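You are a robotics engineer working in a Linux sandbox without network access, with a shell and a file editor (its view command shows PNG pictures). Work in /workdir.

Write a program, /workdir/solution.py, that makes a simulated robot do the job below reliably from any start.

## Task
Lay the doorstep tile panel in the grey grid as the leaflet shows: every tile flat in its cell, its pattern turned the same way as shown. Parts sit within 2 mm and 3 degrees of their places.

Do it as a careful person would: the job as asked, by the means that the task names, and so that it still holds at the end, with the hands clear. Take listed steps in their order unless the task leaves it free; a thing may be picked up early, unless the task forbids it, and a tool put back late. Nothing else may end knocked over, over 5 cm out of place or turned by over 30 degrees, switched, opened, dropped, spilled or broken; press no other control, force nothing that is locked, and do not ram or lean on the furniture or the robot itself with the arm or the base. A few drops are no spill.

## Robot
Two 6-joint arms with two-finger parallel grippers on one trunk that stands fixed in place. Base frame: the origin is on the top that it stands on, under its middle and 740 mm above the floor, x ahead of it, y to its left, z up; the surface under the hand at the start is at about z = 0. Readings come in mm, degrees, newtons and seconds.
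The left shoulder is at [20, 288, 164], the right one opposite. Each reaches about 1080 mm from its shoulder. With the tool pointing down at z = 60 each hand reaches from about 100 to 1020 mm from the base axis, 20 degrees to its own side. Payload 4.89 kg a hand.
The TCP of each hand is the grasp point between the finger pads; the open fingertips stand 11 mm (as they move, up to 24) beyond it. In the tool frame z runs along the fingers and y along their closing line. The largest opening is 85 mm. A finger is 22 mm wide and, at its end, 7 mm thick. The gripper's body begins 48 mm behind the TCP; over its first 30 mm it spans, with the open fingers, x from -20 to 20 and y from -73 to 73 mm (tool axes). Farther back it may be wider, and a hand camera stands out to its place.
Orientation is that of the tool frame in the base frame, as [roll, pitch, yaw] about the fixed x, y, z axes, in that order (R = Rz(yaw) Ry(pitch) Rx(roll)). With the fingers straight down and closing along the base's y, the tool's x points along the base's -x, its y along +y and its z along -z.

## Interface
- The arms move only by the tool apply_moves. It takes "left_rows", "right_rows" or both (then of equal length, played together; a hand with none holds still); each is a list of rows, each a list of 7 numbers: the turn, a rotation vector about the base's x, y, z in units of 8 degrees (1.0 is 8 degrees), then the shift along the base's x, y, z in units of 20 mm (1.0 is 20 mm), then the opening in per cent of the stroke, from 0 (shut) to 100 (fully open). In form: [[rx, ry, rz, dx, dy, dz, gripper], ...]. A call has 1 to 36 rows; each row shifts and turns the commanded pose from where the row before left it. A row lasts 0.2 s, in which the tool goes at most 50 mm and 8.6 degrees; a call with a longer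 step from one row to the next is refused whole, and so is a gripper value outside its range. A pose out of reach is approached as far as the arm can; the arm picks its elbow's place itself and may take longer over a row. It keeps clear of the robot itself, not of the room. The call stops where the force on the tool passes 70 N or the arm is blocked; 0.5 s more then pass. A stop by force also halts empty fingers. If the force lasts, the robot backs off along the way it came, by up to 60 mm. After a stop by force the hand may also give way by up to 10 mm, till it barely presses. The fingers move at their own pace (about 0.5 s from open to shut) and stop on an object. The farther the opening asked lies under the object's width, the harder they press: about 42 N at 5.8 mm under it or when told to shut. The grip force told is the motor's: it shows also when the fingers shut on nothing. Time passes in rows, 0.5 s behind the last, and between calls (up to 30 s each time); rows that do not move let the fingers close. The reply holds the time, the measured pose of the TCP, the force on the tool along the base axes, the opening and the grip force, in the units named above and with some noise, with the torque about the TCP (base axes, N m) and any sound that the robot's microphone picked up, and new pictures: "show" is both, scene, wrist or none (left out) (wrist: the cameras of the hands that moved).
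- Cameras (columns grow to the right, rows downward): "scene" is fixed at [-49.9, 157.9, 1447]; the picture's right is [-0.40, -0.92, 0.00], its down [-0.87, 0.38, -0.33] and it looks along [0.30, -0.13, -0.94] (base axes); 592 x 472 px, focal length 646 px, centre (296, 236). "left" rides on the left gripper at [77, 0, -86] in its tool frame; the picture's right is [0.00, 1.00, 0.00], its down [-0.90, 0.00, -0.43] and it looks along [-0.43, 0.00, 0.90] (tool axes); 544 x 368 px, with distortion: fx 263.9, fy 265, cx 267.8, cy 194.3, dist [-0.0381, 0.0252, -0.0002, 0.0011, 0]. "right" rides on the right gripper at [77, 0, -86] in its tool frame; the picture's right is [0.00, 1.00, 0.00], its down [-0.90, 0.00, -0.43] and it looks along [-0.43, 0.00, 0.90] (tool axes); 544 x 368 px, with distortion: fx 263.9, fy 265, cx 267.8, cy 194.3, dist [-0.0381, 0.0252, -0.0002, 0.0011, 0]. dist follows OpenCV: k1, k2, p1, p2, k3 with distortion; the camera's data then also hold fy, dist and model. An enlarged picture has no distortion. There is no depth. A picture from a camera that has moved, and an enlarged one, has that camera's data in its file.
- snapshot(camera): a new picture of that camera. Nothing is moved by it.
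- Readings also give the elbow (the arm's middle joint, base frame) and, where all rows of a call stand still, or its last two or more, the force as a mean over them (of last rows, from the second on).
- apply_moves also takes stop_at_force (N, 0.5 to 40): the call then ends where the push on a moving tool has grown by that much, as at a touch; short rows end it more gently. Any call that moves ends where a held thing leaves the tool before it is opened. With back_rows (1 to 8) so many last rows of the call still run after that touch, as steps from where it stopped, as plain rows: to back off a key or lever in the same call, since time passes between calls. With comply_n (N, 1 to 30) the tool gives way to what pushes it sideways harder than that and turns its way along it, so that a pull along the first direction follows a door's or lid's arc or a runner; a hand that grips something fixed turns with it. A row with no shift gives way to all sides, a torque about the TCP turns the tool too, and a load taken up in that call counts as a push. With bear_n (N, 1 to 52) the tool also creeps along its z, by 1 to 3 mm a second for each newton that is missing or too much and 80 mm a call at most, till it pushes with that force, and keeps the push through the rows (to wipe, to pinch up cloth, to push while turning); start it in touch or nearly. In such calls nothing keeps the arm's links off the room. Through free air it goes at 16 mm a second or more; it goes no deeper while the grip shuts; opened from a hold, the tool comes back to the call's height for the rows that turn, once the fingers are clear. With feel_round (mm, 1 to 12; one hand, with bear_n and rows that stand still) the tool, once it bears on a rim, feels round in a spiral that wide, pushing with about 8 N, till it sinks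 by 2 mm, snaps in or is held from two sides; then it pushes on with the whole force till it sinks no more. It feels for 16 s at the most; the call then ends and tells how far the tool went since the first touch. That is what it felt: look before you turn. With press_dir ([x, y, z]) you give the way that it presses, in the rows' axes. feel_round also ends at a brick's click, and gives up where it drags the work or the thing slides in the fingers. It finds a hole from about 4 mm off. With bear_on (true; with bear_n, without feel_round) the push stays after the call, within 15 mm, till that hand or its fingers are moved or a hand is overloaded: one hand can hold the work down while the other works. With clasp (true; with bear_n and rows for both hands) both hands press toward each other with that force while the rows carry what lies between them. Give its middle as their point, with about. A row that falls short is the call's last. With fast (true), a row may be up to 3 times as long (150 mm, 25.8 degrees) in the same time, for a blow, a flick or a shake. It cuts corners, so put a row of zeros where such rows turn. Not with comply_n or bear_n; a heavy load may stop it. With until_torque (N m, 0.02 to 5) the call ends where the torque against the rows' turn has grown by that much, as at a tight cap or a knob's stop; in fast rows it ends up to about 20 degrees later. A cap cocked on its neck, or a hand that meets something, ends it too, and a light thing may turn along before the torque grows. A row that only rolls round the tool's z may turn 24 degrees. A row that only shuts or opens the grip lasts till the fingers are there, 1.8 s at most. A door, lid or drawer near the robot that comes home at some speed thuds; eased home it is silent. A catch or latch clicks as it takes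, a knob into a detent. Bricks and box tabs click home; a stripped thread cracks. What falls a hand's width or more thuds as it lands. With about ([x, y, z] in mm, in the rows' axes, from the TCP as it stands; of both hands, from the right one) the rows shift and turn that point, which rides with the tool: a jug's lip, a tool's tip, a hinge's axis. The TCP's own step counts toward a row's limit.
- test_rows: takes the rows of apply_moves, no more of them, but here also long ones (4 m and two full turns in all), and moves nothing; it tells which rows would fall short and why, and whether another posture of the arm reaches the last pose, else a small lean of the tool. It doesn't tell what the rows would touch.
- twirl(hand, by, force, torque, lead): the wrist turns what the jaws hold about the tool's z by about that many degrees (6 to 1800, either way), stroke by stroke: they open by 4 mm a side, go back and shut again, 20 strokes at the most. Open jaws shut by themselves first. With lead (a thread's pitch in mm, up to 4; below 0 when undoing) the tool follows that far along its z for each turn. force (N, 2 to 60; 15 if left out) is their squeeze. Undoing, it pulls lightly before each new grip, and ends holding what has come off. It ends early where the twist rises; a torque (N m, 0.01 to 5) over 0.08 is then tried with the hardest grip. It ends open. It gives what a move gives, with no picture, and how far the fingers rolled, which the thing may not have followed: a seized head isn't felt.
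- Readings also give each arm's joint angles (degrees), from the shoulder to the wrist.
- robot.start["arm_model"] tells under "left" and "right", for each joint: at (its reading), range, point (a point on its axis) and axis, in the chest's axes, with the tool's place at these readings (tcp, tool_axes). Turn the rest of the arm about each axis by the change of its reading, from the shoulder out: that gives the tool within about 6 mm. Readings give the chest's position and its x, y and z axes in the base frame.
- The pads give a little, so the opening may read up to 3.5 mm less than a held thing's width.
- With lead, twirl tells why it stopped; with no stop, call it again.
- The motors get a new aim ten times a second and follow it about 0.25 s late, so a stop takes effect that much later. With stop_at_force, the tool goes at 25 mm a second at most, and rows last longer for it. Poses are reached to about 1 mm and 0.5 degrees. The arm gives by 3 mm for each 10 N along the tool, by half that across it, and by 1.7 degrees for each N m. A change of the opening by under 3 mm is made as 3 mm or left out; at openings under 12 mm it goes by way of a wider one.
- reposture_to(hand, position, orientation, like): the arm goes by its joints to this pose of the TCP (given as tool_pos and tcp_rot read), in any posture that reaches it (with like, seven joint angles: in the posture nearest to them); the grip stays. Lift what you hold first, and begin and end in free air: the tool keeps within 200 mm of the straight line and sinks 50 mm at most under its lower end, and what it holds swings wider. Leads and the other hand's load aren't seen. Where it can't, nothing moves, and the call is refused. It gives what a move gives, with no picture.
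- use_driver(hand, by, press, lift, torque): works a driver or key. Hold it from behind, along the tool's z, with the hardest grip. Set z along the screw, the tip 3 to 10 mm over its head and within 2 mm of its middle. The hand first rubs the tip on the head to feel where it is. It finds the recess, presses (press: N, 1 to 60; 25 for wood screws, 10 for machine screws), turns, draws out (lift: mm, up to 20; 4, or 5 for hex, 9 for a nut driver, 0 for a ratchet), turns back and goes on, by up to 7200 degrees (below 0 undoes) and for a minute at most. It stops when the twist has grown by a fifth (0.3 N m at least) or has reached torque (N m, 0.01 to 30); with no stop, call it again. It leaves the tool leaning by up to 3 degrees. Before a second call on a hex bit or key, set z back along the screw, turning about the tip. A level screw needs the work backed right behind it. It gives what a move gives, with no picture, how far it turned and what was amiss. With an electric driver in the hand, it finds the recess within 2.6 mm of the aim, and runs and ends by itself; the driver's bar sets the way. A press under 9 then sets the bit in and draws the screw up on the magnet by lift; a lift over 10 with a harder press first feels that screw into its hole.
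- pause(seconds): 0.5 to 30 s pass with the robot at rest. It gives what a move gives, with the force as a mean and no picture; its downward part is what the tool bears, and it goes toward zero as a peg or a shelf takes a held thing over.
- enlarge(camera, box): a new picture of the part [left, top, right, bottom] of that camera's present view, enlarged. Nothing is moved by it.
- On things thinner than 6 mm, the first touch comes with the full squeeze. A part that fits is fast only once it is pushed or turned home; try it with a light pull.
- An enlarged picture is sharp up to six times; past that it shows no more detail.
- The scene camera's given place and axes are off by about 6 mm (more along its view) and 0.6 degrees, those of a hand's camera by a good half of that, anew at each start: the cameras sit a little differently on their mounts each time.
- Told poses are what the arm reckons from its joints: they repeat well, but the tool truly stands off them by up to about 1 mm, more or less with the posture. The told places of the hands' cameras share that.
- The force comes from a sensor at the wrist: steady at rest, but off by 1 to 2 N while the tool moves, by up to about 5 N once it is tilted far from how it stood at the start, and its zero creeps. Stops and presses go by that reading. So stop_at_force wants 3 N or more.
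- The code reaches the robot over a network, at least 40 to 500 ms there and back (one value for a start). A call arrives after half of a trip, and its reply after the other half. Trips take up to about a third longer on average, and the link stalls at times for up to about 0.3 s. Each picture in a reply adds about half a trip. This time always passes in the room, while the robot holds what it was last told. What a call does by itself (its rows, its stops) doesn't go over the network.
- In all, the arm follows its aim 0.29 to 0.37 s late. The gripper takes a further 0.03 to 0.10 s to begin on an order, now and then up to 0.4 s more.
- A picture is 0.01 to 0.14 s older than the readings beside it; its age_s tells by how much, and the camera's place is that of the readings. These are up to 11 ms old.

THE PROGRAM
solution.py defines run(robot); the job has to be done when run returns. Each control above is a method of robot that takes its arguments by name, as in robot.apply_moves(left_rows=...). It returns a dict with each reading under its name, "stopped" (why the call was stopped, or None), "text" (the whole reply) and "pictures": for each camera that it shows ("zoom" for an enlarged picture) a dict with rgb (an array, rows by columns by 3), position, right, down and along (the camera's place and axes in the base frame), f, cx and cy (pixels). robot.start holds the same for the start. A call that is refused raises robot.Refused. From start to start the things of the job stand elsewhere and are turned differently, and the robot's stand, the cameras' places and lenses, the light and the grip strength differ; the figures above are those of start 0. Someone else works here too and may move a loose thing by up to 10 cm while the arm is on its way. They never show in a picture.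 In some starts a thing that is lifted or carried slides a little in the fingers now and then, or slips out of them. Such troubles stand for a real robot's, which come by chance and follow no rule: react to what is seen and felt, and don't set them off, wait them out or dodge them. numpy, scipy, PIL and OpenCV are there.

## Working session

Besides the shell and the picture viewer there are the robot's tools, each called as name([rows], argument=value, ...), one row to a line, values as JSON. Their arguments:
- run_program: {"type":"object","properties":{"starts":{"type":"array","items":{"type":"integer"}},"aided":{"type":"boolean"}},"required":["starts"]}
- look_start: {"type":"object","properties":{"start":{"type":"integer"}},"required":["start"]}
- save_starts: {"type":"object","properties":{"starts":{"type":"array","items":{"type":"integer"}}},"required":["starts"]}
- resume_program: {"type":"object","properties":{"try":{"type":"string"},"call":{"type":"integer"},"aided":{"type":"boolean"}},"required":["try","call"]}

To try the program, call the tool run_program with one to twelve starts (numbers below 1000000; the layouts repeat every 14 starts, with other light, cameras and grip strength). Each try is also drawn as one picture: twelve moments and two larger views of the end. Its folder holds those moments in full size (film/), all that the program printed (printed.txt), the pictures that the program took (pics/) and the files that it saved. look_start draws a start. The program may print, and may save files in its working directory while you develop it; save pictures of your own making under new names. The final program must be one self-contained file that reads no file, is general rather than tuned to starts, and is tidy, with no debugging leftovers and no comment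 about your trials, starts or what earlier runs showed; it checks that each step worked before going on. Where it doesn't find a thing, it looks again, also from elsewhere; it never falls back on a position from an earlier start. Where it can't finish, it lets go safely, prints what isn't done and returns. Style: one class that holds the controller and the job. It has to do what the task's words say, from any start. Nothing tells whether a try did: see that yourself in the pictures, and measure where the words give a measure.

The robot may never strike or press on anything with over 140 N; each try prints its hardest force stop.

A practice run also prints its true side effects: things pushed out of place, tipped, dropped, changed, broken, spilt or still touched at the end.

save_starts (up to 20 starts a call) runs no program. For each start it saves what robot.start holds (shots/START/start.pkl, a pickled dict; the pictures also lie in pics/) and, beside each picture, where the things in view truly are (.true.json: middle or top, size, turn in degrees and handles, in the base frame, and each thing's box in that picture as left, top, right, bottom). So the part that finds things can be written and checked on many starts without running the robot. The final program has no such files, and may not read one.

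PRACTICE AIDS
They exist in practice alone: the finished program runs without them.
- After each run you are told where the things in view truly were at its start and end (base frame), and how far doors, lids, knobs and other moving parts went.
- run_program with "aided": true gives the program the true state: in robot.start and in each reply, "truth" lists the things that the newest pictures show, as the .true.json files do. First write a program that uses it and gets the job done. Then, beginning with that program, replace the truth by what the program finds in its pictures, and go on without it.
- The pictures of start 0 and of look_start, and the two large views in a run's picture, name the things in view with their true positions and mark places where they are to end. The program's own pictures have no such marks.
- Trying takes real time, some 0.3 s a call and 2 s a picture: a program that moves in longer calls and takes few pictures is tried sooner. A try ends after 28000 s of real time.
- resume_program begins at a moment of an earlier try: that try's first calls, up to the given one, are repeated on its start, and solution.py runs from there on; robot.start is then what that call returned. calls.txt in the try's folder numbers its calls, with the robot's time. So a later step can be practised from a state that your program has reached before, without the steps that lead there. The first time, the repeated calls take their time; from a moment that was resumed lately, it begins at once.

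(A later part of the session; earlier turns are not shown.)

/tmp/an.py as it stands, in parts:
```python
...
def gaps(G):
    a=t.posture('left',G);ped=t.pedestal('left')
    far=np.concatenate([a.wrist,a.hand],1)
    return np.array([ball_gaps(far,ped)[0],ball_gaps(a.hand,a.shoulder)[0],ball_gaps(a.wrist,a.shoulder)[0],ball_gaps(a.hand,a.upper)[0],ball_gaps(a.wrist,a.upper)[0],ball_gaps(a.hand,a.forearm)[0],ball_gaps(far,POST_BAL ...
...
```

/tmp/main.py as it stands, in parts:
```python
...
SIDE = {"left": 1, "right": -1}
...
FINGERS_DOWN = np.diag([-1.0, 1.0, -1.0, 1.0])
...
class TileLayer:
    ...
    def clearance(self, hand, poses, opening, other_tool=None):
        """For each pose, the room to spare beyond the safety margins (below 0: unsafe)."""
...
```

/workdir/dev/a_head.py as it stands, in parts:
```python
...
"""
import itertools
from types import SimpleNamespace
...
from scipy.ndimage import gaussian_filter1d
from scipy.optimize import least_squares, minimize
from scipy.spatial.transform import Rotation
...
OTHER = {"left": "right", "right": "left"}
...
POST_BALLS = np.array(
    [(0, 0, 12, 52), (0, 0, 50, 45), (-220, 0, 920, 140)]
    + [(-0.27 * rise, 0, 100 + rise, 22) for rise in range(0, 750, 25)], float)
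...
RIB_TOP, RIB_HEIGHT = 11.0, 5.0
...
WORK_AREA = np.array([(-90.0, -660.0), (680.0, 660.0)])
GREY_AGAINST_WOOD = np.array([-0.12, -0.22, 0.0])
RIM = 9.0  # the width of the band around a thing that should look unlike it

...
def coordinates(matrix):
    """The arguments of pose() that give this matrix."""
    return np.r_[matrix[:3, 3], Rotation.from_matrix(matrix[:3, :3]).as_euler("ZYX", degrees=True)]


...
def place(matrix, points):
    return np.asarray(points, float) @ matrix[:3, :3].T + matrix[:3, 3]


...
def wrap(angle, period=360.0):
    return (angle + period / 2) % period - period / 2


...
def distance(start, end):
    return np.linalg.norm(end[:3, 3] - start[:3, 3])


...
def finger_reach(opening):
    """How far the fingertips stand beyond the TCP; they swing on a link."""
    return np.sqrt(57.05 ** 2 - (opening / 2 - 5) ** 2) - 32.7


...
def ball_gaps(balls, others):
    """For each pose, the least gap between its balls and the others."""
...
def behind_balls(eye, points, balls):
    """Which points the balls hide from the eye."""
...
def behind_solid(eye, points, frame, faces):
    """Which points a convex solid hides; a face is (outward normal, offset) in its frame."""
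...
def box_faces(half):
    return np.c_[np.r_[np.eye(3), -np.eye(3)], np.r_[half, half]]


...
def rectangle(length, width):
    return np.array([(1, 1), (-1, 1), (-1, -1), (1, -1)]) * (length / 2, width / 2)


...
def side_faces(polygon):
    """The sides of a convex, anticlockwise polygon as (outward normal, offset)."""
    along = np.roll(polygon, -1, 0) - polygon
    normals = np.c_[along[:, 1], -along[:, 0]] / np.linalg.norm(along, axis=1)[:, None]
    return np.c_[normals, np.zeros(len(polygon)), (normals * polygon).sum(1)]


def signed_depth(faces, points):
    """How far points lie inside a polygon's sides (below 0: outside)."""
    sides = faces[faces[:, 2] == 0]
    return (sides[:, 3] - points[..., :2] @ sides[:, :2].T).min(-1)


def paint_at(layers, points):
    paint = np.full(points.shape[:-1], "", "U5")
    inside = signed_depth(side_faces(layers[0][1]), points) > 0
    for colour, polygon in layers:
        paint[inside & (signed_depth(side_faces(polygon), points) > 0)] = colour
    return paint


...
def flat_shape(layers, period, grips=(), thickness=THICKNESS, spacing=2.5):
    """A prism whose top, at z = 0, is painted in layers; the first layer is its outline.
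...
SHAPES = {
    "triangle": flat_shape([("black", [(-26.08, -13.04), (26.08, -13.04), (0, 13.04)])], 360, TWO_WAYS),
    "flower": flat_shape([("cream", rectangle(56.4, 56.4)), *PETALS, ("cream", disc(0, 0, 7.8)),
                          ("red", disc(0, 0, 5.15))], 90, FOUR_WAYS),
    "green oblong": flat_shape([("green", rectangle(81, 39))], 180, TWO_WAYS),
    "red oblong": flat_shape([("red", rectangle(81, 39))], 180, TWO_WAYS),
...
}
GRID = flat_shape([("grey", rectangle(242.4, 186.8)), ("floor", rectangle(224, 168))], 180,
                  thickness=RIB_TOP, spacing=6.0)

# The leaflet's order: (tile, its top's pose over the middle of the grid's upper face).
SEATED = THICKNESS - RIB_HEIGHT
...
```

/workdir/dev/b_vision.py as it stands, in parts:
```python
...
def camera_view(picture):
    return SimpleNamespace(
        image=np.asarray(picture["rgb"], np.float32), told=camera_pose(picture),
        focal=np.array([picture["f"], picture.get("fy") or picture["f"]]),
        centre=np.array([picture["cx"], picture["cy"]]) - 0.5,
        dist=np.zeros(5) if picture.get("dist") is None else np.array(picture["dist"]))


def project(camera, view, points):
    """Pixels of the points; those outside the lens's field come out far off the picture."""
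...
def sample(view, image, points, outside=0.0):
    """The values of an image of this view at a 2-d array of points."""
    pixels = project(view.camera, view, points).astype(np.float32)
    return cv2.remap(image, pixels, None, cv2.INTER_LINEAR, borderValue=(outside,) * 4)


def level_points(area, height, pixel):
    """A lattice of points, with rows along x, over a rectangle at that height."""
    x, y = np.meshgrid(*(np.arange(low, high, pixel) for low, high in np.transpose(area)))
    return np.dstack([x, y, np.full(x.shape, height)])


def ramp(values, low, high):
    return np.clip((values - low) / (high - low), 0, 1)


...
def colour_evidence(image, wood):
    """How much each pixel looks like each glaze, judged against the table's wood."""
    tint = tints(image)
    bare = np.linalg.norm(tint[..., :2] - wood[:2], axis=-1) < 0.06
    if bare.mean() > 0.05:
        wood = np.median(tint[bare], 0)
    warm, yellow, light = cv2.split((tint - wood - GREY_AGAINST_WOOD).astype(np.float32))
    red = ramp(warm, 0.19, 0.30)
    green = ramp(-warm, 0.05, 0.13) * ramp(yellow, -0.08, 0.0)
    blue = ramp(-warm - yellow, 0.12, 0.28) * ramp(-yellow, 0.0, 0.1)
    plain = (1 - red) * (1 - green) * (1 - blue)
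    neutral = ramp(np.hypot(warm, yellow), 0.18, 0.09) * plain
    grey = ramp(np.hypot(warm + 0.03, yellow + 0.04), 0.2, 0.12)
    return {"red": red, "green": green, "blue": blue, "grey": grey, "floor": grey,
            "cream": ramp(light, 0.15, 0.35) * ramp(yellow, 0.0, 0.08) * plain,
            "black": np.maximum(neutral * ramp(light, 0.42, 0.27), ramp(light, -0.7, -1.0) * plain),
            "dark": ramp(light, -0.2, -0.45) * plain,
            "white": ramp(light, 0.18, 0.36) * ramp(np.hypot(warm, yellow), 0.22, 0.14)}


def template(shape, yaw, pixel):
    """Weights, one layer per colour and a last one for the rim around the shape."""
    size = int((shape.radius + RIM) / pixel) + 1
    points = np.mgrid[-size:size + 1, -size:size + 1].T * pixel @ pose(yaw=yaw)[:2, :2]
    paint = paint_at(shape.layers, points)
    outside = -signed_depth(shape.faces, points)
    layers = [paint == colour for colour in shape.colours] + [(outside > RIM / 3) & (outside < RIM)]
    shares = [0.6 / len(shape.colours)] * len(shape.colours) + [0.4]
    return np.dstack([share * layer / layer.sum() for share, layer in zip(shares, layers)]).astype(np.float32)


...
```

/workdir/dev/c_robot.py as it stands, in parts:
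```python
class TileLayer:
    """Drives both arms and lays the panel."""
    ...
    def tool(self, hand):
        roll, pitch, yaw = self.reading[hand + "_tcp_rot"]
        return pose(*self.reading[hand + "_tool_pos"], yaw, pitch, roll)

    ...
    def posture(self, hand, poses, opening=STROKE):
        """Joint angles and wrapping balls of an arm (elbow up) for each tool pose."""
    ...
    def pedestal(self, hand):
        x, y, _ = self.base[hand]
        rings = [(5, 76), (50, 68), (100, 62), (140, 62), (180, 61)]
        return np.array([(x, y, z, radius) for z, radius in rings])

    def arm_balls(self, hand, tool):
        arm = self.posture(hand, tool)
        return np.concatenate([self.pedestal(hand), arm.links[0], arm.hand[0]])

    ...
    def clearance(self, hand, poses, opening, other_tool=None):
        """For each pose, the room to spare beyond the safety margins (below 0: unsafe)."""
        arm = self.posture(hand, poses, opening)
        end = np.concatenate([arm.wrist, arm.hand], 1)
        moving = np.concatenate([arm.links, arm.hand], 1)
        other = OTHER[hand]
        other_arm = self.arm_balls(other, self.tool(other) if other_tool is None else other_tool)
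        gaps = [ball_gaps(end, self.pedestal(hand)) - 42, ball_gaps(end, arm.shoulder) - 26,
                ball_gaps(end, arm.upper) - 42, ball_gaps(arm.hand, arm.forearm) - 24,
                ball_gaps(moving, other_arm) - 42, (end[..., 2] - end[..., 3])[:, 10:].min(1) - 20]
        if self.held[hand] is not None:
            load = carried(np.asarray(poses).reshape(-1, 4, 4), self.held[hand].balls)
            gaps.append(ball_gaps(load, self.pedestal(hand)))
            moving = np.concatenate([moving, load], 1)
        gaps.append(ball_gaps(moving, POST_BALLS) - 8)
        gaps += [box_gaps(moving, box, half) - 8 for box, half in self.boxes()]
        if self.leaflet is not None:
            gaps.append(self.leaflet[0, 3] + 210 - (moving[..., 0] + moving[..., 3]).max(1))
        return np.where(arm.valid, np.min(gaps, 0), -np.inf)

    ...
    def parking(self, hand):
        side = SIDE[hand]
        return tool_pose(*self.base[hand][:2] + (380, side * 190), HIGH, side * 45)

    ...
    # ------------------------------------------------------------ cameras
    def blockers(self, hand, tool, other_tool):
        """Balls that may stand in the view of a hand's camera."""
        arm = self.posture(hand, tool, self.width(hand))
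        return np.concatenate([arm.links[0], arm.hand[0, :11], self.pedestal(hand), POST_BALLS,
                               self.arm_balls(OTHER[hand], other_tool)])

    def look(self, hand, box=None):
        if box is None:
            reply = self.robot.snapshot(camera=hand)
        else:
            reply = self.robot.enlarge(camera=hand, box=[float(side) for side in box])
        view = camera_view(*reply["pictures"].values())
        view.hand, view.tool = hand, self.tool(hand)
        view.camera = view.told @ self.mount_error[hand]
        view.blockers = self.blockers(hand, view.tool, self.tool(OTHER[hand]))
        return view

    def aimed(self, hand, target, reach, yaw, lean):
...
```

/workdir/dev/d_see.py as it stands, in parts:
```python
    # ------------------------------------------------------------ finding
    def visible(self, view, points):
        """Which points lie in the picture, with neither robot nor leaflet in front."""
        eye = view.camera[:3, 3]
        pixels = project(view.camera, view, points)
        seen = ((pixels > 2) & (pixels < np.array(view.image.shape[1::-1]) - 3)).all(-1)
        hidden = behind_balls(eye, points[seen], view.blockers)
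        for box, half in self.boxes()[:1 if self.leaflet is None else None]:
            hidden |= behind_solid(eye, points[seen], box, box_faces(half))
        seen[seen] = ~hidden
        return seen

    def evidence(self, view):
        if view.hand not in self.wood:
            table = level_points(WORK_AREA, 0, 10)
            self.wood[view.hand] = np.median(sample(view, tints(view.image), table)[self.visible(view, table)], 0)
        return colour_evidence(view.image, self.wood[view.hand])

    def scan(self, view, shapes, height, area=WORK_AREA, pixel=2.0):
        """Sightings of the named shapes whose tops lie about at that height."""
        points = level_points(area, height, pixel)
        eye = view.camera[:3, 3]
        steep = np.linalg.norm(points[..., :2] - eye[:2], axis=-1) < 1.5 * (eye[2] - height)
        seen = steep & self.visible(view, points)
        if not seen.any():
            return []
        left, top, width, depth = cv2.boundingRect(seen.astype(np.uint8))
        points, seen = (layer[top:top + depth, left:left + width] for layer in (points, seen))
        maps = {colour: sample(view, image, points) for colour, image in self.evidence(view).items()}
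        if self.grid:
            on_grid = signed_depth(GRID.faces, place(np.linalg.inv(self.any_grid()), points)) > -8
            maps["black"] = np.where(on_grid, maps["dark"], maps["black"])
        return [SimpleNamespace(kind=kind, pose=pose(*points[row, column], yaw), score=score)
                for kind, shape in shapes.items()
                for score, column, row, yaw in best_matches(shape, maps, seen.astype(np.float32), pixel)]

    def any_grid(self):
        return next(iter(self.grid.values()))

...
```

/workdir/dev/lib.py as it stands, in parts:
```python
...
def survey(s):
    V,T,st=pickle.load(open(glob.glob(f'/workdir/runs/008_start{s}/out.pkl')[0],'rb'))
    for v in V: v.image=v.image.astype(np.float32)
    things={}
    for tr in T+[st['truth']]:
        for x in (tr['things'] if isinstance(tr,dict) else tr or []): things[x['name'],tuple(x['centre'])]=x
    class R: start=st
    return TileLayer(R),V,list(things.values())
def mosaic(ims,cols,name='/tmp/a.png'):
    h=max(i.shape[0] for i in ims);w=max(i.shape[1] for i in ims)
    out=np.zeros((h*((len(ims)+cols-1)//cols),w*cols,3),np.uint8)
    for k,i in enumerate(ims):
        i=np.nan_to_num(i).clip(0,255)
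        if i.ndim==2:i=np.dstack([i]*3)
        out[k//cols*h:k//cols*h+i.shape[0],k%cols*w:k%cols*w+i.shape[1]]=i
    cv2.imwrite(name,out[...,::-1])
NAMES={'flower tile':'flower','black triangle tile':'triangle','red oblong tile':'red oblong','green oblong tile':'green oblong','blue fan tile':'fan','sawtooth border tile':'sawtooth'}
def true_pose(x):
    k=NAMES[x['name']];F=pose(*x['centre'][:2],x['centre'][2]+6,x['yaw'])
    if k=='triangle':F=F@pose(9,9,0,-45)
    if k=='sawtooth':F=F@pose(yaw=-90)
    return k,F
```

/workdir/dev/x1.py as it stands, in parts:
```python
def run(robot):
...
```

View /tmp/a.png

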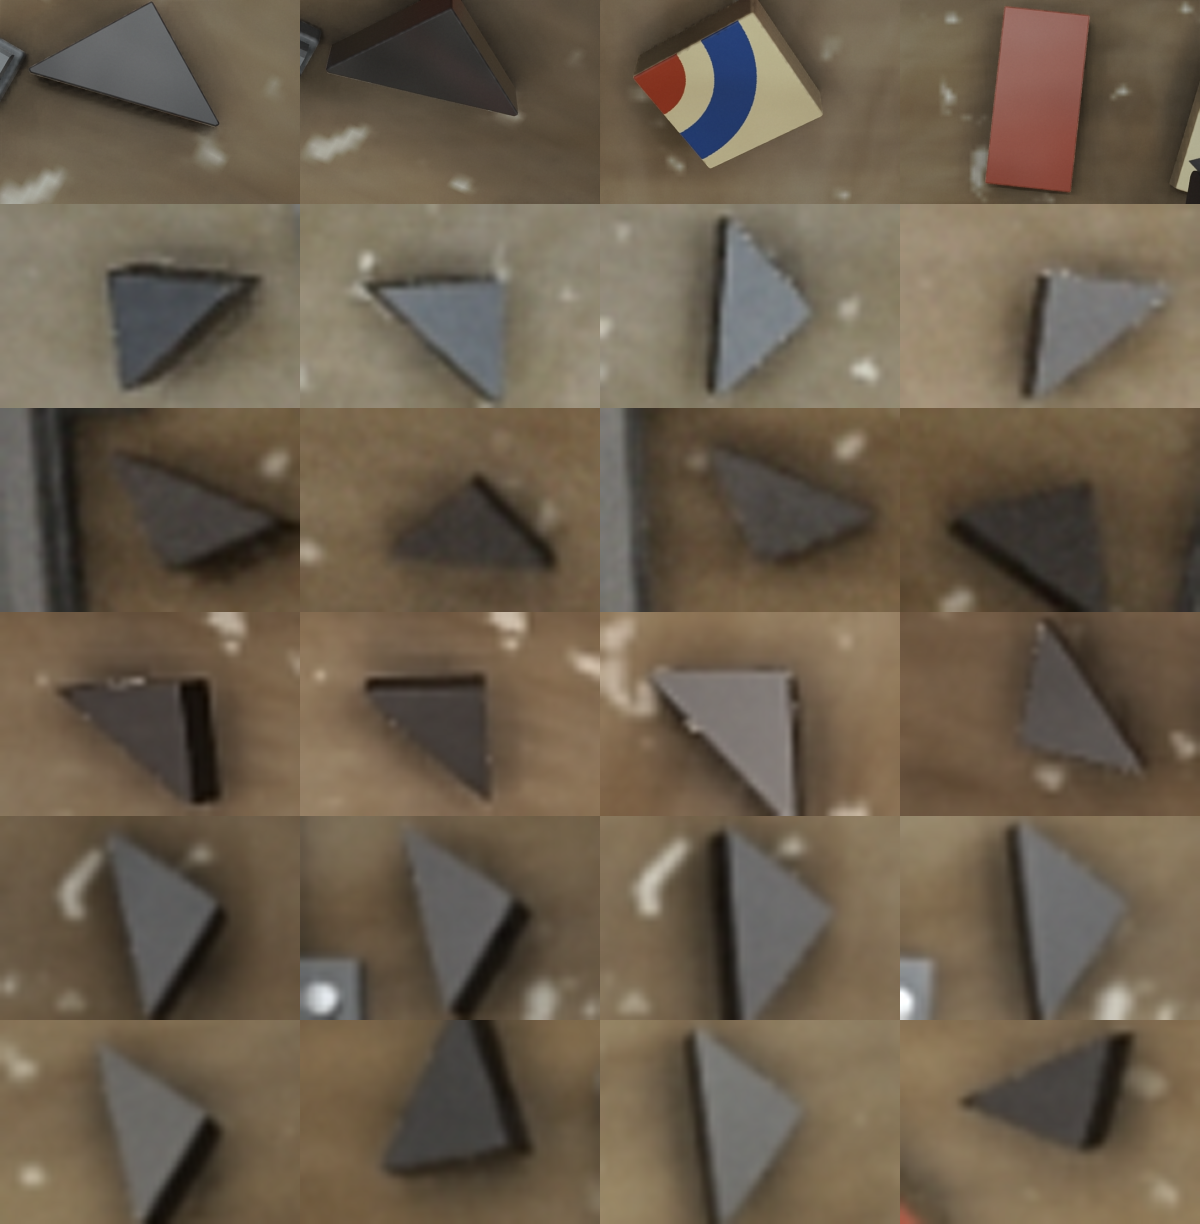

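```bash
cd /workdir && python3 - <<'E'
s=open('/workdir/dev/b_vision.py').read()
a=s.index('def template')
s=s[:a]+'''@functools.cache
def template(kind, pixel):
    """Weights, one layer per colour and a last one for the rim around the shape."""
    shape = SHAPES[kind]
    size = int((shape.radius + RIM) / pixel) + 1
    points = np.mgrid[-3 * size - 1:3 * size + 2, -3 * size - 1:3 * size + 2].T * pixel / 3
    paint, outside = paint_at(shape.layers, points), -signed_depth(shape.faces, points)
    layers = [paint == colour for colour in shape.colours] + [(outside > RIM / 3) & (outside < RIM)]
    shares = [0.6 / len(shape.colours)] * len(shape.colours) + [0.4]
    fine = np.dstack([9 * share * layer / layer.sum() for share, layer in zip(shares, layers)])
    return cv2.resize(fine.astype(np.float32), (2 * size + 1,) * 2, interpolation=cv2.INTER_AREA)


def best_matches(kind, maps, pixel):
    """Where a shape fits maps of colour evidence: (score, row, column, yaw) for each peak."""
    shape, weights = SHAPES[kind], template(kind, pixel)
    own = [maps[colour] for colour in shape.colours]
    evidence = cv2.merge(own + [maps["ground"] * (1 - np.max(own, 0))])
    step = np.clip(np.degrees(2 * pixel / shape.radius), 2, 12)
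    yaws = np.linspace(0, shape.period, int(shape.period / step), endpoint=False)
    size = len(weights) // 2
    turned = [cv2.warpAffine(weights, cv2.getRotationMatrix2D((size, size), -yaw, 1), weights.shape[:2])
              for yaw in yaws]
    any_way = np.mean(turned, 0)
    likely = np.ones(own[0].shape, bool)
    for layer, colour in enumerate(own):
        expected = (any_way[..., layer] * weights[..., layer]).sum() / weights[..., layer].max()
        likely &= cv2.filter2D(colour, -1, any_way[..., layer], borderType=cv2.BORDER_CONSTANT) > 0.45 * expected
    evidence = np.pad(evidence, ((size, size), (size, size), (0, 0)))
    matches = []
    for left, top, width, height, _ in cv2.connectedComponentsWithStats(likely.astype(np.uint8))[2][1:]:
        window = evidence[top:top + height + 2 * size, left:left + width + 2 * size]
        scores = np.array([cv2.matchTemplate(window, weight, cv2.TM_CCORR) for weight in turned])
        best = scores.max(0)
        peaks = (best > 0.7) & (best == cv2.dilate(best, np.ones((int(size * 1.4),) * 2)))
        matches += [(best[row, column], top + row, left + column, yaws[scores[:, row, column].argmax()])
                    for row, column in np.argwhere(peaks)]
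    return matches


def visible(view, points):
    """Which points lie in the picture with nothing in front of them."""
    eye = view.camera[:3, 3]
    pixels = project(view.camera, view, points)
    seen = ((pixels > 2) & (pixels < np.array(view.image.shape[1::-1]) - 3)).all(-1)
    hidden = behind_balls(eye, points[seen], view.blockers)
    for frame, faces in view.solids:
        hidden |= behind_solid(eye, points[seen], frame, faces)
    seen[seen] = ~hidden
    return seen


def find_edges(view, shape, frame, reach, feet):
    """Looks across each edge mark of a shape at that pose for the step in colour.

    With feet, the lower edges of the walls that face the camera are looked for too.
    """
    eye = place(np.linalg.inv(frame), view.camera[:3, 3])
    marks, normals, leaves = shape.points, shape.normals, shape.leaves
    if feet:
        wall = (signed_depth(shape.faces, marks) < 0.1) & (((eye - marks) * normals).sum(1) > 0.2 * eye[2])
        marks = np.r_[marks, marks[wall] - (0, 0, shape.faces[-1, 3])]
        normals, leaves = np.r_[normals, normals[wall]], np.r_[leaves, [""] * wall.sum()]
    seen = visible(view, place(frame, marks[:, None] + normals[:, None] * [[-1.5], [1.5]])).all(1)
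    marks, normals, leaves = marks[seen], normals[seen], leaves[seen]
    if not seen.any():
        return None
    tangents = np.cross(normals, (0, 0, 1))
    grain = np.linalg.norm(eye - marks, axis=1).mean() / view.focal[0]
    step = max(grain, 0.2) / 3
    count = int(reach / step) + 9
    across = np.arange(-count, count + 1) * step
    lines = marks[:, None] + across[:, None] * normals[:, None]
    profile = np.mean([sample(view, view.image, place(frame, lines + along * tangents[:, None]))
                       for along in np.linspace(-0.4, 0.4, 5) * shape.spacing], 0)
    slope = 3 * np.linalg.norm(gaussian_filter1d(profile, 2, axis=1, order=1), axis=-1)

    # Of several steps, the right one is that which leaves the expected colour.
    inner = sample(view, view.image, place(frame, marks - shape.spacing * 0.7 * normals)[None])[0]
    leaving = np.ones_like(slope)
    for colour in set(leaves) - {""}:
        group = leaves == colour
        expected = np.median(inner[group], 0)
        unlike = np.linalg.norm(np.roll(profile[group], 7, 1) - expected, axis=-1)
        leaving[group] = 1 / (1 + (unlike / (8 + 0.12 * np.linalg.norm(expected))) ** 2)
    peaks = (slope >= np.roll(slope, 1, 1)) & (slope > np.roll(slope, -1, 1)) & (abs(across) <= reach)
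    merit = peaks * slope / (slope + 10) * leaving * np.exp(-0.5 * (across / reach) ** 2)
    index = merit[:, 1:-1].argmax(1) + 1
    before, at, after = (slope[np.arange(len(marks)), index + shift] for shift in (-1, 0, 1))
    offset = across[index] + step * 0.5 * (before - after) / np.minimum(before + after - 2 * at, -1e-6)
    found = (merit.max(1) > 0.03) & (at > 2.5)
    points = marks + np.where(found, offset, 0)[:, None] * normals
    pixels = project(view.camera, view, place(frame, points))
    along = project(view.camera, view, place(frame, points + tangents)) - pixels
    return SimpleNamespace(
        view=view, marks=marks, pixels=pixels, found=found, grain=grain,
        weight=found * at / (at + 5) * np.where(leaves == "", 0.5, 1),
        across=along[:, ::-1] * (1, -1) / np.linalg.norm(along, axis=1)[:, None] * grain)


def fit_shape(views, shape, start, spread, reaches, feet=False, mount_spread=None):
    """The pose near start at which a shape's edges fit the pictures best.

    The spreads say how far each coordinate may be off. With mount_spread the views'
    camera is corrected as well. The support is the share of the edges in view that fit.
    """
    spreads = np.r_[spread, mount_spread or []]
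    values = np.zeros(len(spreads))
    cameras = {id(view): view.camera for view in views}

    def misses(values):
        frame, mount = start @ pose(*values[:6]), pose(*values[6:])
        return np.concatenate([
            ((project(cameras[id(edge.view)] @ mount, edge.view, place(frame, edge.marks))
              - edge.pixels) * edge.across).sum(1) for edge in edges])

    def costs(values):
        miss = misses(values)
        return np.r_[weights * miss / np.hypot(1, 2.5 * miss / reach) / 0.15, values / spreads]

    for reach in reaches:
        edges = [find_edges(view, shape, start @ pose(*values[:6]), reach, feet) for view in views]
        edges = [edge for edge in edges if edge]
        if not edges:
            return SimpleNamespace(pose=start, support=0.0, shown=0.0)
        weights = np.concatenate([edge.weight for edge in edges])
        values = least_squares(costs, values, x_scale=spreads.clip(max=1), max_nfev=12).x
        for view in views:
            view.camera = cameras[id(view)] @ pose(*values[6:])
    tolerance = np.concatenate([edge.found * (0.2 + 0.4 * edge.grain) for edge in edges])
    return SimpleNamespace(
        pose=start @ pose(*values[:6]), support=np.mean(abs(misses(values)) < tolerance),
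        shown=max((edge.marks[:, 2] == 0).sum() for edge in edges) / len(shape.points))

'''
s=s.replace('''"black": np.maximum(neutral * ramp(light, 0.42, 0.27), ramp(light, -0.7, -1.0) * plain),''','''"black": neutral * ramp(light, 0.42, 0.27),
            "ground": ramp(np.hypot(warm - 0.12, yellow - 0.22), 0.24, 0.15),''')
open('/workdir/dev/b_vision.py','w').write(s)

s=open('/workdir/dev/a_head.py').read()
s=s.replace("import itertools","import functools\nimport itertools").replace("least_squares, minimize","least_squares")
s=s.replace('''}
GRID = flat_shape([("grey", rectangle(242.4, 186.8)), ("floor", rectangle(224, 168))], 180,
                  thickness=RIB_TOP, spacing=6.0)
''','''    "grid": flat_shape([("grey", rectangle(242.4, 186.8)), ("floor", rectangle(224, 168))], 180,
                       thickness=RIB_TOP, spacing=6.0),
}
GRID, GRID_LUGS = SHAPES["grid"], side_faces(rectangle(290, 26))
''')
open('/workdir/dev/a_head.py','w').write(s)

s=open('/workdir/dev/d_see.py').read()
a=s.index('    def visible');b=s.index('    def evidence')
s=s[:a]+s[b:]
s=s.replace('self.visible(','visible(')
a=s.index('    def scan');b=s.index('    def any_grid')
s=s[:a]+'''    def scan(self, view, kinds, height, area=WORK_AREA, pixel=2.0):
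        """Sightings, the best first, of these kinds of things with tops about at that height."""
        points = level_points(area, height, pixel)
        eye = view.camera[:3, 3]
        seen = np.linalg.norm(points[..., :2] - eye[:2], axis=-1) < 1.5 * (eye[2] - height)
        seen[seen] = visible(view, points[seen])
        if not seen.any():
            return []
        maps = {colour: sample(view, image, points) * seen for colour, image in self.evidence(view).items()}
        if self.grid:
            on_grid = self.off_grid(points) < 6
            maps["black"] = np.where(on_grid, maps["dark"], maps["black"])
            maps["ground"] = np.where(on_grid, seen, maps["ground"])
        sightings = [SimpleNamespace(kind=kind, pose=pose(*points[row, column], yaw), score=score)
                     for kind in kinds for score, row, column, yaw in best_matches(kind, maps, pixel)]
        return sorted(sightings, key=lambda sighting: -sighting.score)

    def off_grid(self, points):
        """How far points lie outside the grid and its lugs."""
        points = place(np.linalg.inv(self.any_grid()), points)
        return -np.maximum(signed_depth(GRID.faces, points), signed_depth(GRID_LUGS, points))

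    def refine(self, views, kind, guess, spread=ON_TABLE):
        """Fits a tile's edges from a sighting; a triangle's dark walls can make it look turned."""
        starts = [guess]
        if kind == "triangle":
            back = guess[:3, 3] - views[0].camera[:3, 3]
            back = pose(*back[:2] / back[2] * -4)
            turns = [pose(0, -4.3) @ pose(yaw=yaw) @ pose(0, 4.3) for yaw in (0, 135, -135)]
            starts = [shift @ guess @ turn for shift in (np.eye(4), back) for turn in turns]
        fits = [fit_shape(views, SHAPES[kind], start, spread, (4, 2.5, 1.5, 1), feet=True) for start in starts]
        return max(fits, key=lambda fit: fit.support)

'''+s[b:]
open('/workdir/dev/d_see.py','w').write(s)

s=open('/workdir/dev/c_robot.py').read()
s=s.replace('''    def blockers(self, hand, tool, other_tool):
        """Balls that may stand in the view of a hand's camera."""
        arm = self.posture(hand, tool, self.width(hand))
        return np.concatenate([arm.links[0], arm.hand[0, :11], self.pedestal(hand), POST_BALLS,
                               self.arm_balls(OTHER[hand], other_tool)])
''','''    def furnish(self, view, hand, tool):
        """Tells a view where its camera stands and what may be in its way."""
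        width, other = self.width(hand), OTHER[hand]
        arm = self.posture(hand, tool, width)
        view.hand, view.tool, view.camera = hand, tool, view.told @ self.mount_error[hand]
        view.blockers = np.concatenate([arm.links[0], arm.hand[0, 4:11], self.pedestal(hand), POST_BALLS,
                                        self.arm_balls(other, self.tool(other))])
        fingers = [(tool @ pose(0, side * (width / 2 + 7), finger_reach(width) - 25), (12.5, 8, 26))
                   for side in (1, -1)]
        boxes = fingers + self.boxes()[:2 if self.leaflet is not None else 1]
        view.solids = [(box, box_faces(half)) for box, half in boxes]
        return view
''')
s=s.replace('''        view = camera_view(*reply["pictures"].values())
        view.hand, view.tool = hand, self.tool(hand)
        view.camera = view.told @ self.mount_error[hand]
        view.blockers = self.blockers(hand, view.tool, self.tool(OTHER[hand]))
        return view
''','''        return self.furnish(camera_view(*reply["pictures"].values()), hand, self.tool(hand))
''')
s=s.replace("        gaps.append(ball_gaps(moving, POST_BALLS) - 8)\n","        gaps += [ball_gaps(moving, POST_BALLS) - 8, ball_gaps(arm.links, POST_BALLS) - 30]\n")
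open('/workdir/dev/c_robot.py','w').write(s)
s=open('/workdir/dev/a_head.py').read()
s=s.replace("RIM = 9.0","ON_TABLE = (8, 8, 0.3, 15, 0.1, 0.1)\nRIM = 9.0")
open('/workdir/dev/a_head.py','w').write(s)
s=open('/workdir/dev/lib.py').read()
s=s.replace("    return TileLayer(R),V,list(things.values())","""    t=TileLayer(R);T=list(things.values())
    L=[x for x in T if x['name']=='leaflet'][0]
    t.leaflet=pose(*L['centre'][:2],0,L['yaw']+90)@pose(-90,0,0,0,-60)
    for v in V:
        o=OTHER[v.hand];c=coordinates(t.parking(o));t.reading[o+'_tool_pos']=c[:3];t.reading[o+'_tcp_rot']=c[:2:-1]
        t.furnish(v,v.hand,v.tool)
    return t,V,T""")
open('/workdir/dev/lib.py','w').write(s)
E
cat > /tmp/q.py <<'E'
exec(open('/workdir/dev/lib.py').read())
from multiprocessing import Pool
cv2.setNumThreads(1)
KINDS=[k for k in SHAPES if k!='grid']
def job(s):
    t,V,T=survey(s);V=[v for v in V if not hasattr(v,'leaf')]
    for v in V: t.evidence(v)
    g=t.scan(V[1],['grid'],8,pixel=4)[0];t.grid['left']=g.pose
    tr=[true_pose(x) for x in T if x['name'] in NAMES];best=[[] for _ in tr];fp=[];ts=tf=0
    for i,v in enumerate(V):
        t0=time.time();D=t.scan(v,KINDS,12);ts+=time.time()-t0
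        for d in D:
            t0=time.time();f=t.refine([v],d.kind,d.pose);tf+=time.time()-t0
            m=[j for j,(k,F) in enumerate(tr) if k==d.kind and distance(F,f.pose)<18]
            if m: best[m[0]].append((round(float(f.support),2),round(float(d.score),2),i,round(distance(tr[m[0]][1],f.pose)),round(wrap(coordinates(f.pose)[3]-coordinates(tr[m[0]][1])[3],SHAPES[d.kind].period))))
            else:
                near=min((round(distance(F,d.pose)),k) for k,F in tr)
                fp.append((round(float(f.support),2),round(float(d.score),2),i,d.kind,*d.pose[:2,3].astype(int).tolist(),near))
    out=f'{s} grid {g.score:.2f} t {ts:.1f} {tf:.1f} min best '+str(sorted((max(b)[:2] if b else (0,0),k) for b,(k,F) in zip(best,tr))[:3])
    out+='\n   yaw bad '+str([(k,x) for b,(k,F) in zip(best,tr) for x in b if abs(x[4])>6])
    out+=f'\n   fp {len(fp)} '+str(sorted(fp)[::-1][:3])
    return out
for o in Pool(2).map(job,range(15,27)):print(o)
E
OMP_NUM_THREADS=1 python3 /tmp/q.py
```

```text
15 grid 0.89 t 18.5 9.9 min best [((0.79, 0.81), 'sawtooth'), ((0.9, 0.97), 'green oblong'), ((0.91, 0.81), 'triangle')]
   yaw bad [('triangle', (0.93, 0.72, 1, 6, -135)), ('triangle', (0.36, 0.71, 5, 11, 134))]
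   fp 14 [(0.62, 0.73, 6, 'sawtooth', 152, 190, (19, 'sawtooth')), (0.55, 0.7, 2, 'sawtooth', 94, 240, (57, 'sawtooth')), (0.5, 0.74, 7, 'triangle', -76, -284, (225, 'fan'))]
16 grid 0.92 t 23.3 10.5 min best [((0.73, 0.78), 'triangle'), ((0.84, 0.93), 'triangle'), ((0.87, 0.97), 'red oblong')]
   yaw bad []
   fp 17 [(0.74, 0.74, 7, 'sawtooth', 364, -504, (34, 'sawtooth')), (0.59, 0.7, 6, 'sawtooth', 272, 164, (36, 'sawtooth')), (0.49, 0.7, 1, 'triangle', 286, 158, (51, 'sawtooth'))]
17 grid 0.94 t 16.4 9.4 min best [((0.69, 0.96), 'triangle'), ((0.7, 0.96), 'triangle'), ((0.77, 0.92), 'triangle')]
   yaw bad [('triangle', (0.7, 0.96, 2, 2, 135))]
   fp 17 [(0.59, 0.8, 7, 'triangle', 506, -630, (284, 'red oblong')), (0.45, 0.74, 2, 'triangle', 340, -74, (84, 'fan')), (0.44, 0.7, 2, 'triangle', 200, -74, (112, 'triangle'))]
18 grid 0.94 t 17.9 11.5 min best [((0.67, 0.9), 'triangle'), ((0.74, 0.94), 'red oblong'), ((0.76, 0.8), 'flower')]
   yaw bad [('triangle', (0.67, 0.9, 2, 9, 135)), ('triangle', (0.53, 0.85, 6, 5, 135))]
   fp 21 [(0.69, 0.74, 2, 'sawtooth', 194, 218, (23, 'sawtooth')), (0.68, 0.74, 2, 'sawtooth', 142, 238, (33, 'sawtooth')), (0.47, 0.73, 7, 'triangle', 176, -572, (58, 'sawtooth'))]
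19 grid 0.94 t 20.6 14.3 min best [((0.79, 0.96), 'triangle'), ((0.8, 0.97), 'green oblong'), ((0.85, 0.96), 'triangle')]
   yaw bad [('triangle', (0.58, 0.95, 1, 8, -136))]
   fp 23 [(0.63, 0.71, 6, 'sawtooth', 304, -356, (29, 'sawtooth')), (0.57, 0.81, 7, 'triangle', 536, -632, (343, 'sawtooth')), (0.47, 0.73, 7, 'triangle', 296, -360, (37, 'sawtooth'))]
20 grid 0.93 t 19.8 9.5 min best [((0.62, 0.97), 'triangle'), ((0.76, 0.89), 'sawtooth'), ((0.83, 0.84), 'fan')]
   yaw bad [('triangle', (0.77, 0.9, 1, 7, 137)), ('triangle', (0.59, 0.9, 6, 8, -135)), ('triangle', (0.53, 0.86, 5, 6, -133))]
   fp 13 [(0.63, 0.7, 2, 'sawtooth', 348, 150, (30, 'sawtooth')), (0.53, 0.71, 7, 'triangle', 148, -466, (70, 'sawtooth')), (0.44, 0.76, 0, 'triangle', 308, 32, (62, 'triangle'))]
21 grid 0.93 t 22.7 9.5 min best [((0.72, 0.95), 'triangle'), ((0.75, 0.94), 'triangle'), ((0.76, 0.89), 'fan')]
   yaw bad [('triangle', (0.76, 0.7, 0, 6, 135)), ('triangle', (0.64, 0.96, 2, 4, 138)), ('triangle', (0.68, 0.91, 1, 6, 136)), ('triangle', (0.45, 0.72, 1, 10, -136)), ('triangle', (0.72, 0.95, 6, 3, 134))]
   fp 16 [(0.69, 0.77, 6, 'sawtooth', 230, -276, (27, 'sawtooth')), (0.58, 0.71, 5, 'sawtooth', 394, 302, (26, 'sawtooth')), (0.58, 0.71, 1, 'sawtooth', 394, 300, (28, 'sawtooth'))]
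22 grid 0.91 t 18.9 12.5 min best [((0.86, 0.95), 'red oblong'), ((0.88, 0.83), 'fan'), ((0.88, 0.97), 'green oblong')]
   yaw bad [('triangle', (0.88, 0.72, 4, 7, -135))]
   fp 19 [(0.52, 0.81, 7, 'triangle', 540, -630, (300, 'sawtooth')), (0.45, 0.7, 6, 'triangle', -80, -44, (240, 'red oblong')), (0.4, 0.73, 7, 'triangle', 298, -394, (56, 'sawtooth'))]
23 grid 0.91 t 17.0 10.7 min best [((0.58, 0.82), 'flower'), ((0.69, 0.83), 'fan'), ((0.8, 0.96), 'triangle')]
   yaw bad [('triangle', (0.52, 0.92, 6, 7, -137))]
   fp 15 [(0.64, 0.76, 1, 'sawtooth', 326, 464, (25, 'sawtooth')), (0.52, 0.8, 7, 'triangle', 508, -628, (275, 'sawtooth')), (0.48, 0.75, 4, 'triangle', 208, -100, (79, 'triangle'))]
24 grid 0.94 t 19.6 9.5 min best [((0.77, 0.78), 'flower'), ((0.78, 0.96), 'triangle'), ((0.82, 0.88), 'sawtooth')]
   yaw bad [('triangle', (0.66, 0.94, 1, 5, -135))]
   fp 7 [(0.57, 0.72, 5, 'sawtooth', 386, -462, (24, 'sawtooth')), (0.54, 0.71, 3, 'triangle', -72, 612, (360, 'red oblong')), (0.4, 0.73, 0, 'triangle', 248, 334, (59, 'sawtooth'))]
25 grid 0.97 t 18.1 12.9 min best [((0.52, 0.95), 'triangle'), ((0.78, 0.8), 'sawtooth'), ((0.86, 0.9), 'fan')]
   yaw bad [('triangle', (0.52, 0.94, 2, 10, -134))]
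   fp 21 [(0.62, 0.75, 0, 'sawtooth', 274, 412, (34, 'sawtooth')), (0.53, 0.82, 7, 'triangle', 544, -628, (318, 'sawtooth')), (0.48, 0.72, 3, 'triangle', -70, 632, (384, 'sawtooth'))]
26 grid 0.90 t 24.0 10.8 min best [((0.78, 0.97), 'red oblong'), ((0.8, 0.94), 'triangle'), ((0.81, 0.98), 'red oblong')]
   yaw bad [('triangle', (0.62, 0.96, 5, 3, 135))]
   fp 20 [(0.74, 0.77, 6, 'sawtooth', 258, -258, (23, 'sawtooth')), (0.74, 0.74, 6, 'sawtooth', 290, -214, (31, 'sawtooth')), (0.71, 0.75, 3, 'sawtooth', 246, 430, (28, 'sawtooth'))]
```

```bash
cd /workdir && cat >> dev/lib.py <<'E'
def draw(v,kind,F,size=300,feet=True,reach=1):
    sh=SHAPES[kind];c=project(v.camera,v,F[:3,3]);r=np.abs(project(v.camera,v,place(F,np.r_[sh.corners,sh.corners-(0,0,12)]))-c).max()*1.15
    k=size/2/r;M=np.array([[k,0,size/2-k*c[0]],[0,k,size/2-k*c[1]]])
    im=cv2.warpAffine(v.image,M,(size,size),flags=cv2.INTER_CUBIC).clip(0,255).astype(np.uint8)
    e=find_edges(v,sh,F,reach,feet)
    if e:
        for p,q,f in zip(project(v.camera,v,place(F,e.marks)),e.pixels,e.found):
            p=tuple((16*(M@[*p,1])).astype(int).tolist());q=tuple((16*(M@[*q,1])).astype(int).tolist())
            cv2.circle(im,p,20,(0,255,0) if f else (255,0,0),-1,cv2.LINE_AA,4)
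            if f: cv2.line(im,p,q,(255,0,255),1,cv2.LINE_AA,4)
    return im
def label(im,s): cv2.putText(im,s,(3,12),0,.42,(255,255,0));return im
E
cat > /tmp/q.py <<'E'
exec(open('/workdir/dev/lib.py').read())
ims=[]
for s,i in ((17,2),(25,2),(21,2),(20,1),(26,5),(19,1),(24,1),(18,2)):
    t,V,T=survey(s);V=[v for v in V if not hasattr(v,'leaf')]
    for v in V: t.evidence(v)
    v=V[i];tr=[true_pose(x) for x in T if x['name'] in NAMES]
    for d in t.scan(v,['triangle'],12):
        m=[F for k,F in tr if k==d.kind and distance(F,d.pose)<18]
        f=t.refine([v],d.kind,d.pose)
        if m and abs(wrap(coordinates(f.pose)[3]-coordinates(m[0])[3]))>20:
            g=fit_shape([v],SHAPES['triangle'],d.pose,ON_TABLE,(4,2.5,1.5,1),True)
            ims+=[label(draw(v,d.kind,g.pose,250),'%.2f'%g.support),label(draw(v,d.kind,f.pose,250),'%.2f'%f.support)]
mosaic(ims,4)
E
OMP_NUM_THREADS=1 python3 /tmp/q.py
```

```text
(no output)
```

View /tmp/a.png

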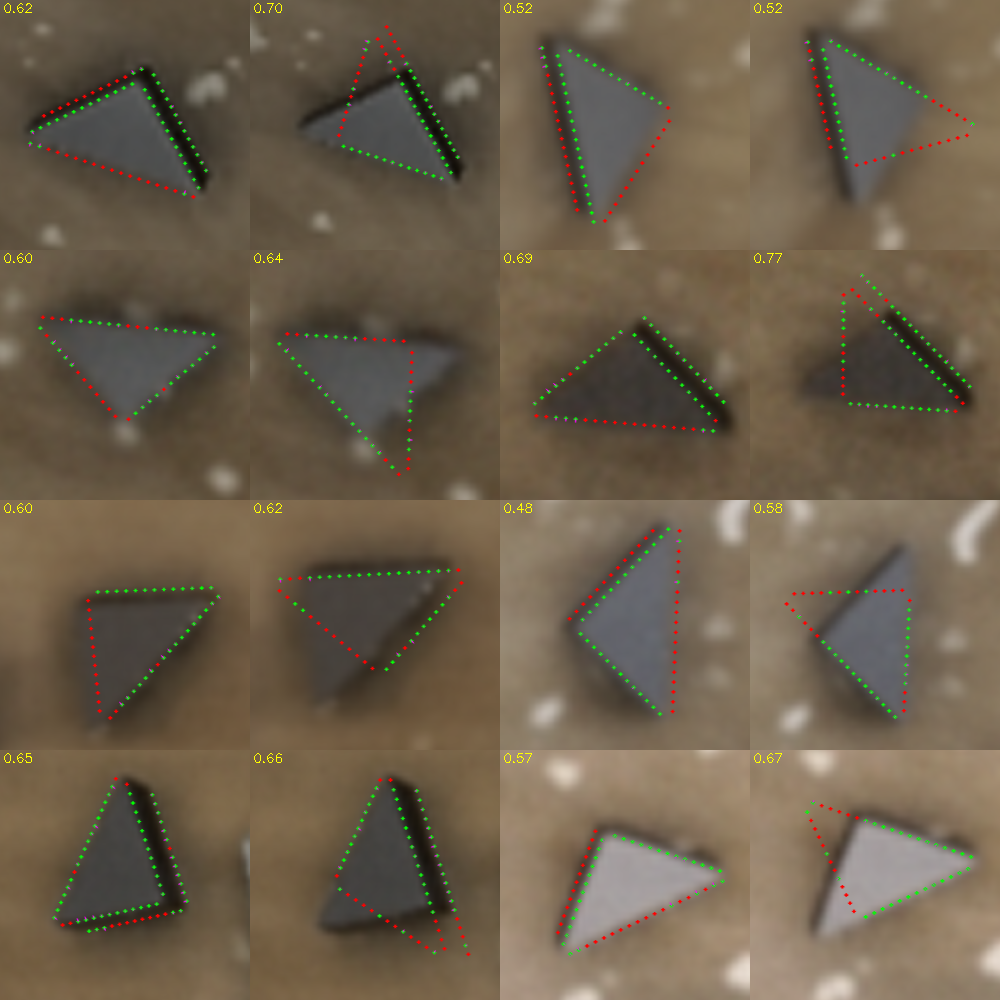

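```bash
cd /workdir && cat > /tmp/q.py <<'E'
exec(open('/workdir/dev/lib.py').read())
import cProfile,pstats
KINDS=[k for k in SHAPES if k!='grid']
t,V,T=survey(16)
t.scan(V[1],KINDS,12)
cProfile.run('for v in V[:2]+V[3:5]: t.scan(v,KINDS,12)','/tmp/prof')
pstats.Stats('/tmp/prof').sort_stats('tottime').print_stats(6)
# feasibility on the true layouts
lay=pickle.load(open('/tmp/layouts.pkl','rb'))
lay[13]=json.load(open('shots/13/pics/000_scene.true.json'))['things']
lay[0]=json.load(open('shots/0/pics/000_scene.true.json'))['things']+[dict(name='black triangle tile',centre=[126,-269,6],yaw=156),dict(name='green oblong tile',centre=[85,286,6],yaw=36)]
pickle.dump(lay,open('/tmp/layouts.pkl','wb'))
for s in range(14):
    T=lay[s];L=[x for x in T if x['name']=='leaflet'][0]
    t.leaflet=pose(*L['centre'][:2],0,L['yaw']+90)@pose(-90,0,0,0,-60);out=[]
    for x in T:
        if x['name'] not in NAMES:continue
        k,F=true_pose(x);sh=SHAPES[k];w=sh.width+14;res={}
        for lean in (0,15,30,45,55,-15,-30):
            G=np.array([F@pose(0,0,-12+11*abs(np.sin(np.radians(lean))),g,lean)@FINGERS_DOWN@pose(z=-finger_reach(w)) for g in sh.grips])
            res[lean]=max(np.minimum(t.clearance(h,G,w,t.parking(OTHER[h])),t.clearance(h,G@pose(z=-65),w,t.parking(OTHER[h]))).max() for h in SIDE)
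        if res[0]<3: out.append(f"{k[:4]}({x['centre'][0]:.0f},{x['centre'][1]:.0f}) up {res[0]:.0f} best {max(res.values()):.0f}@{max(res,key=res.get)}")
    print(s,'; '.join(out))
E
OMP_NUM_THREADS=1 python3 /tmp/q.py
```

```text
Thu Dec 31 04:24:53 2026    /tmp/prof

         14962 function calls in 10.799 seconds

   Ordered by: internal time
   List reduced from 173 to 6 due to restriction <6>

   ncalls  tottime  percall  cumtime  percall filename:lineno(function)
     4249    7.544    0.002    7.544    0.002 {matchTemplate}
        4    1.226    0.306    1.575    0.394 main:130(behind_balls)
       44    0.483    0.011    0.483    0.011 {filter2D}
       44    0.480    0.011    0.511    0.012 main:271(project)
      291    0.236    0.001    0.236    0.001 {method 'reduce' of 'numpy.ufunc' objects}


0 flow(448,-173) up -0 best 1@15; tria(96,4) up -17 best 6@30; tria(126,-269) up -107 best 6@30; gree(85,286) up -93 best -14@55
1 flow(420,-199) up -0 best 1@15; red (219,366) up -89 best 4@30; fan(146,-321) up -128 best 3@-30; sawt(292,-355) up -14 best 8@15; sawt(137,202) up -48 best 8@15
2 flow(201,-390) up -104 best 0@30; tria(236,-293) up -78 best 8@15; gree(255,354) up -76 best 4@30; fan(31,-231) up -22 best 5@15
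3 flow(405,-247) up -0 best 1@15; tria(8,240) up -16 best 8@15; gree(194,436) up -106 best -23@55; fan(200,-349) up -95 best 4@30; sawt(142,-282) up -116 best -6@55; tria(117,74) up -13 best 8@-15; tria(21,-169) up -5 best 8@15
4 flow(267,-330) up -72 best 1@15; tria(109,61) up -15 best 6@30; red (139,-199) up -58 best 6@15; fan(226,336) up -98 best 4@30; sawt(234,-569) up -inf best 8@15; sawt(172,224) up -78 best 8@15
5 flow(328,-203) up -0 best 1@15; tria(238,-245) up -3 best 8@15; red (108,91) up -2 best 6@15; sawt(288,362) up -31 best 8@15; fan(71,187) up -16 best 6@15
6 flow(232,-285) up -102 best 1@15; tria(159,-219) up -54 best 6@30; gree(314,-474) up 1 best 6@15; fan(128,229) up -70 best 6@15; fan(168,-373) up -121 best -0@45; sawt(174,-531) up -inf best 6@-30
7 flow(307,-96) up -0 best 1@15; tria(155,251) up -90 best 6@30; tria(132,517) up -inf best -55@55; gree(540,-170) up 1 best 4@30; red (127,-26) up 1 best 6@15; gree(288,301) up -1 best 6@15; fan(246,390) up -71 best 4@30; sawt(232,-303) up -109 best 6@30
8 flow(444,-179) up -0 best 1@15; tria(167,228) up -73 best 5@-30; tria(71,296) up -97 best -29@55; red (117,93) up 1 best 6@15; sawt(255,304) up -86 best 8@15
9 flow(414,-208) up -0 best 1@15; tria(206,225) up -7 best 8@15; tria(117,51) up -8 best 8@15; tria(243,-352) up -68 best 8@15; fan(553,292) up -7 best 6@-15; red (65,293) up -82 best -5@45; fan(65,-299) up -84 best -9@55
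10 flow(84,-182) up -17 best 1@15; red (220,401) up -94 best 4@30; gree(105,-76) up -15 best 6@-15; sawt(191,320) up -122 best 1@45
11 flow(465,-97) up -0 best 1@15; red (155,-227) up -84 best 6@15; fan(117,211) up -52 best 6@15; fan(300,-384) up -14 best 6@15; sawt(241,406) up -77 best 6@30
12 flow(438,45) up -0 best 1@15; tria(258,286) up -81 best 8@15; tria(128,-52) up -2 best 8@15; fan(98,47) up -20 best 4@30; sawt(267,412) up -55 best 6@30; red (186,-380) up -113 best -14@55
13 flow(479,-54) up -0 best 1@15; tria(221,242) up -88 best 8@15; tria(114,12) up -23 best -9@30; red (291,312) up -3 best 6@15; fan(253,563) up -16 best 6@15; sawt(198,-356) up -112 best 6@30; sawt(256,410) up -65 best 8@15
```

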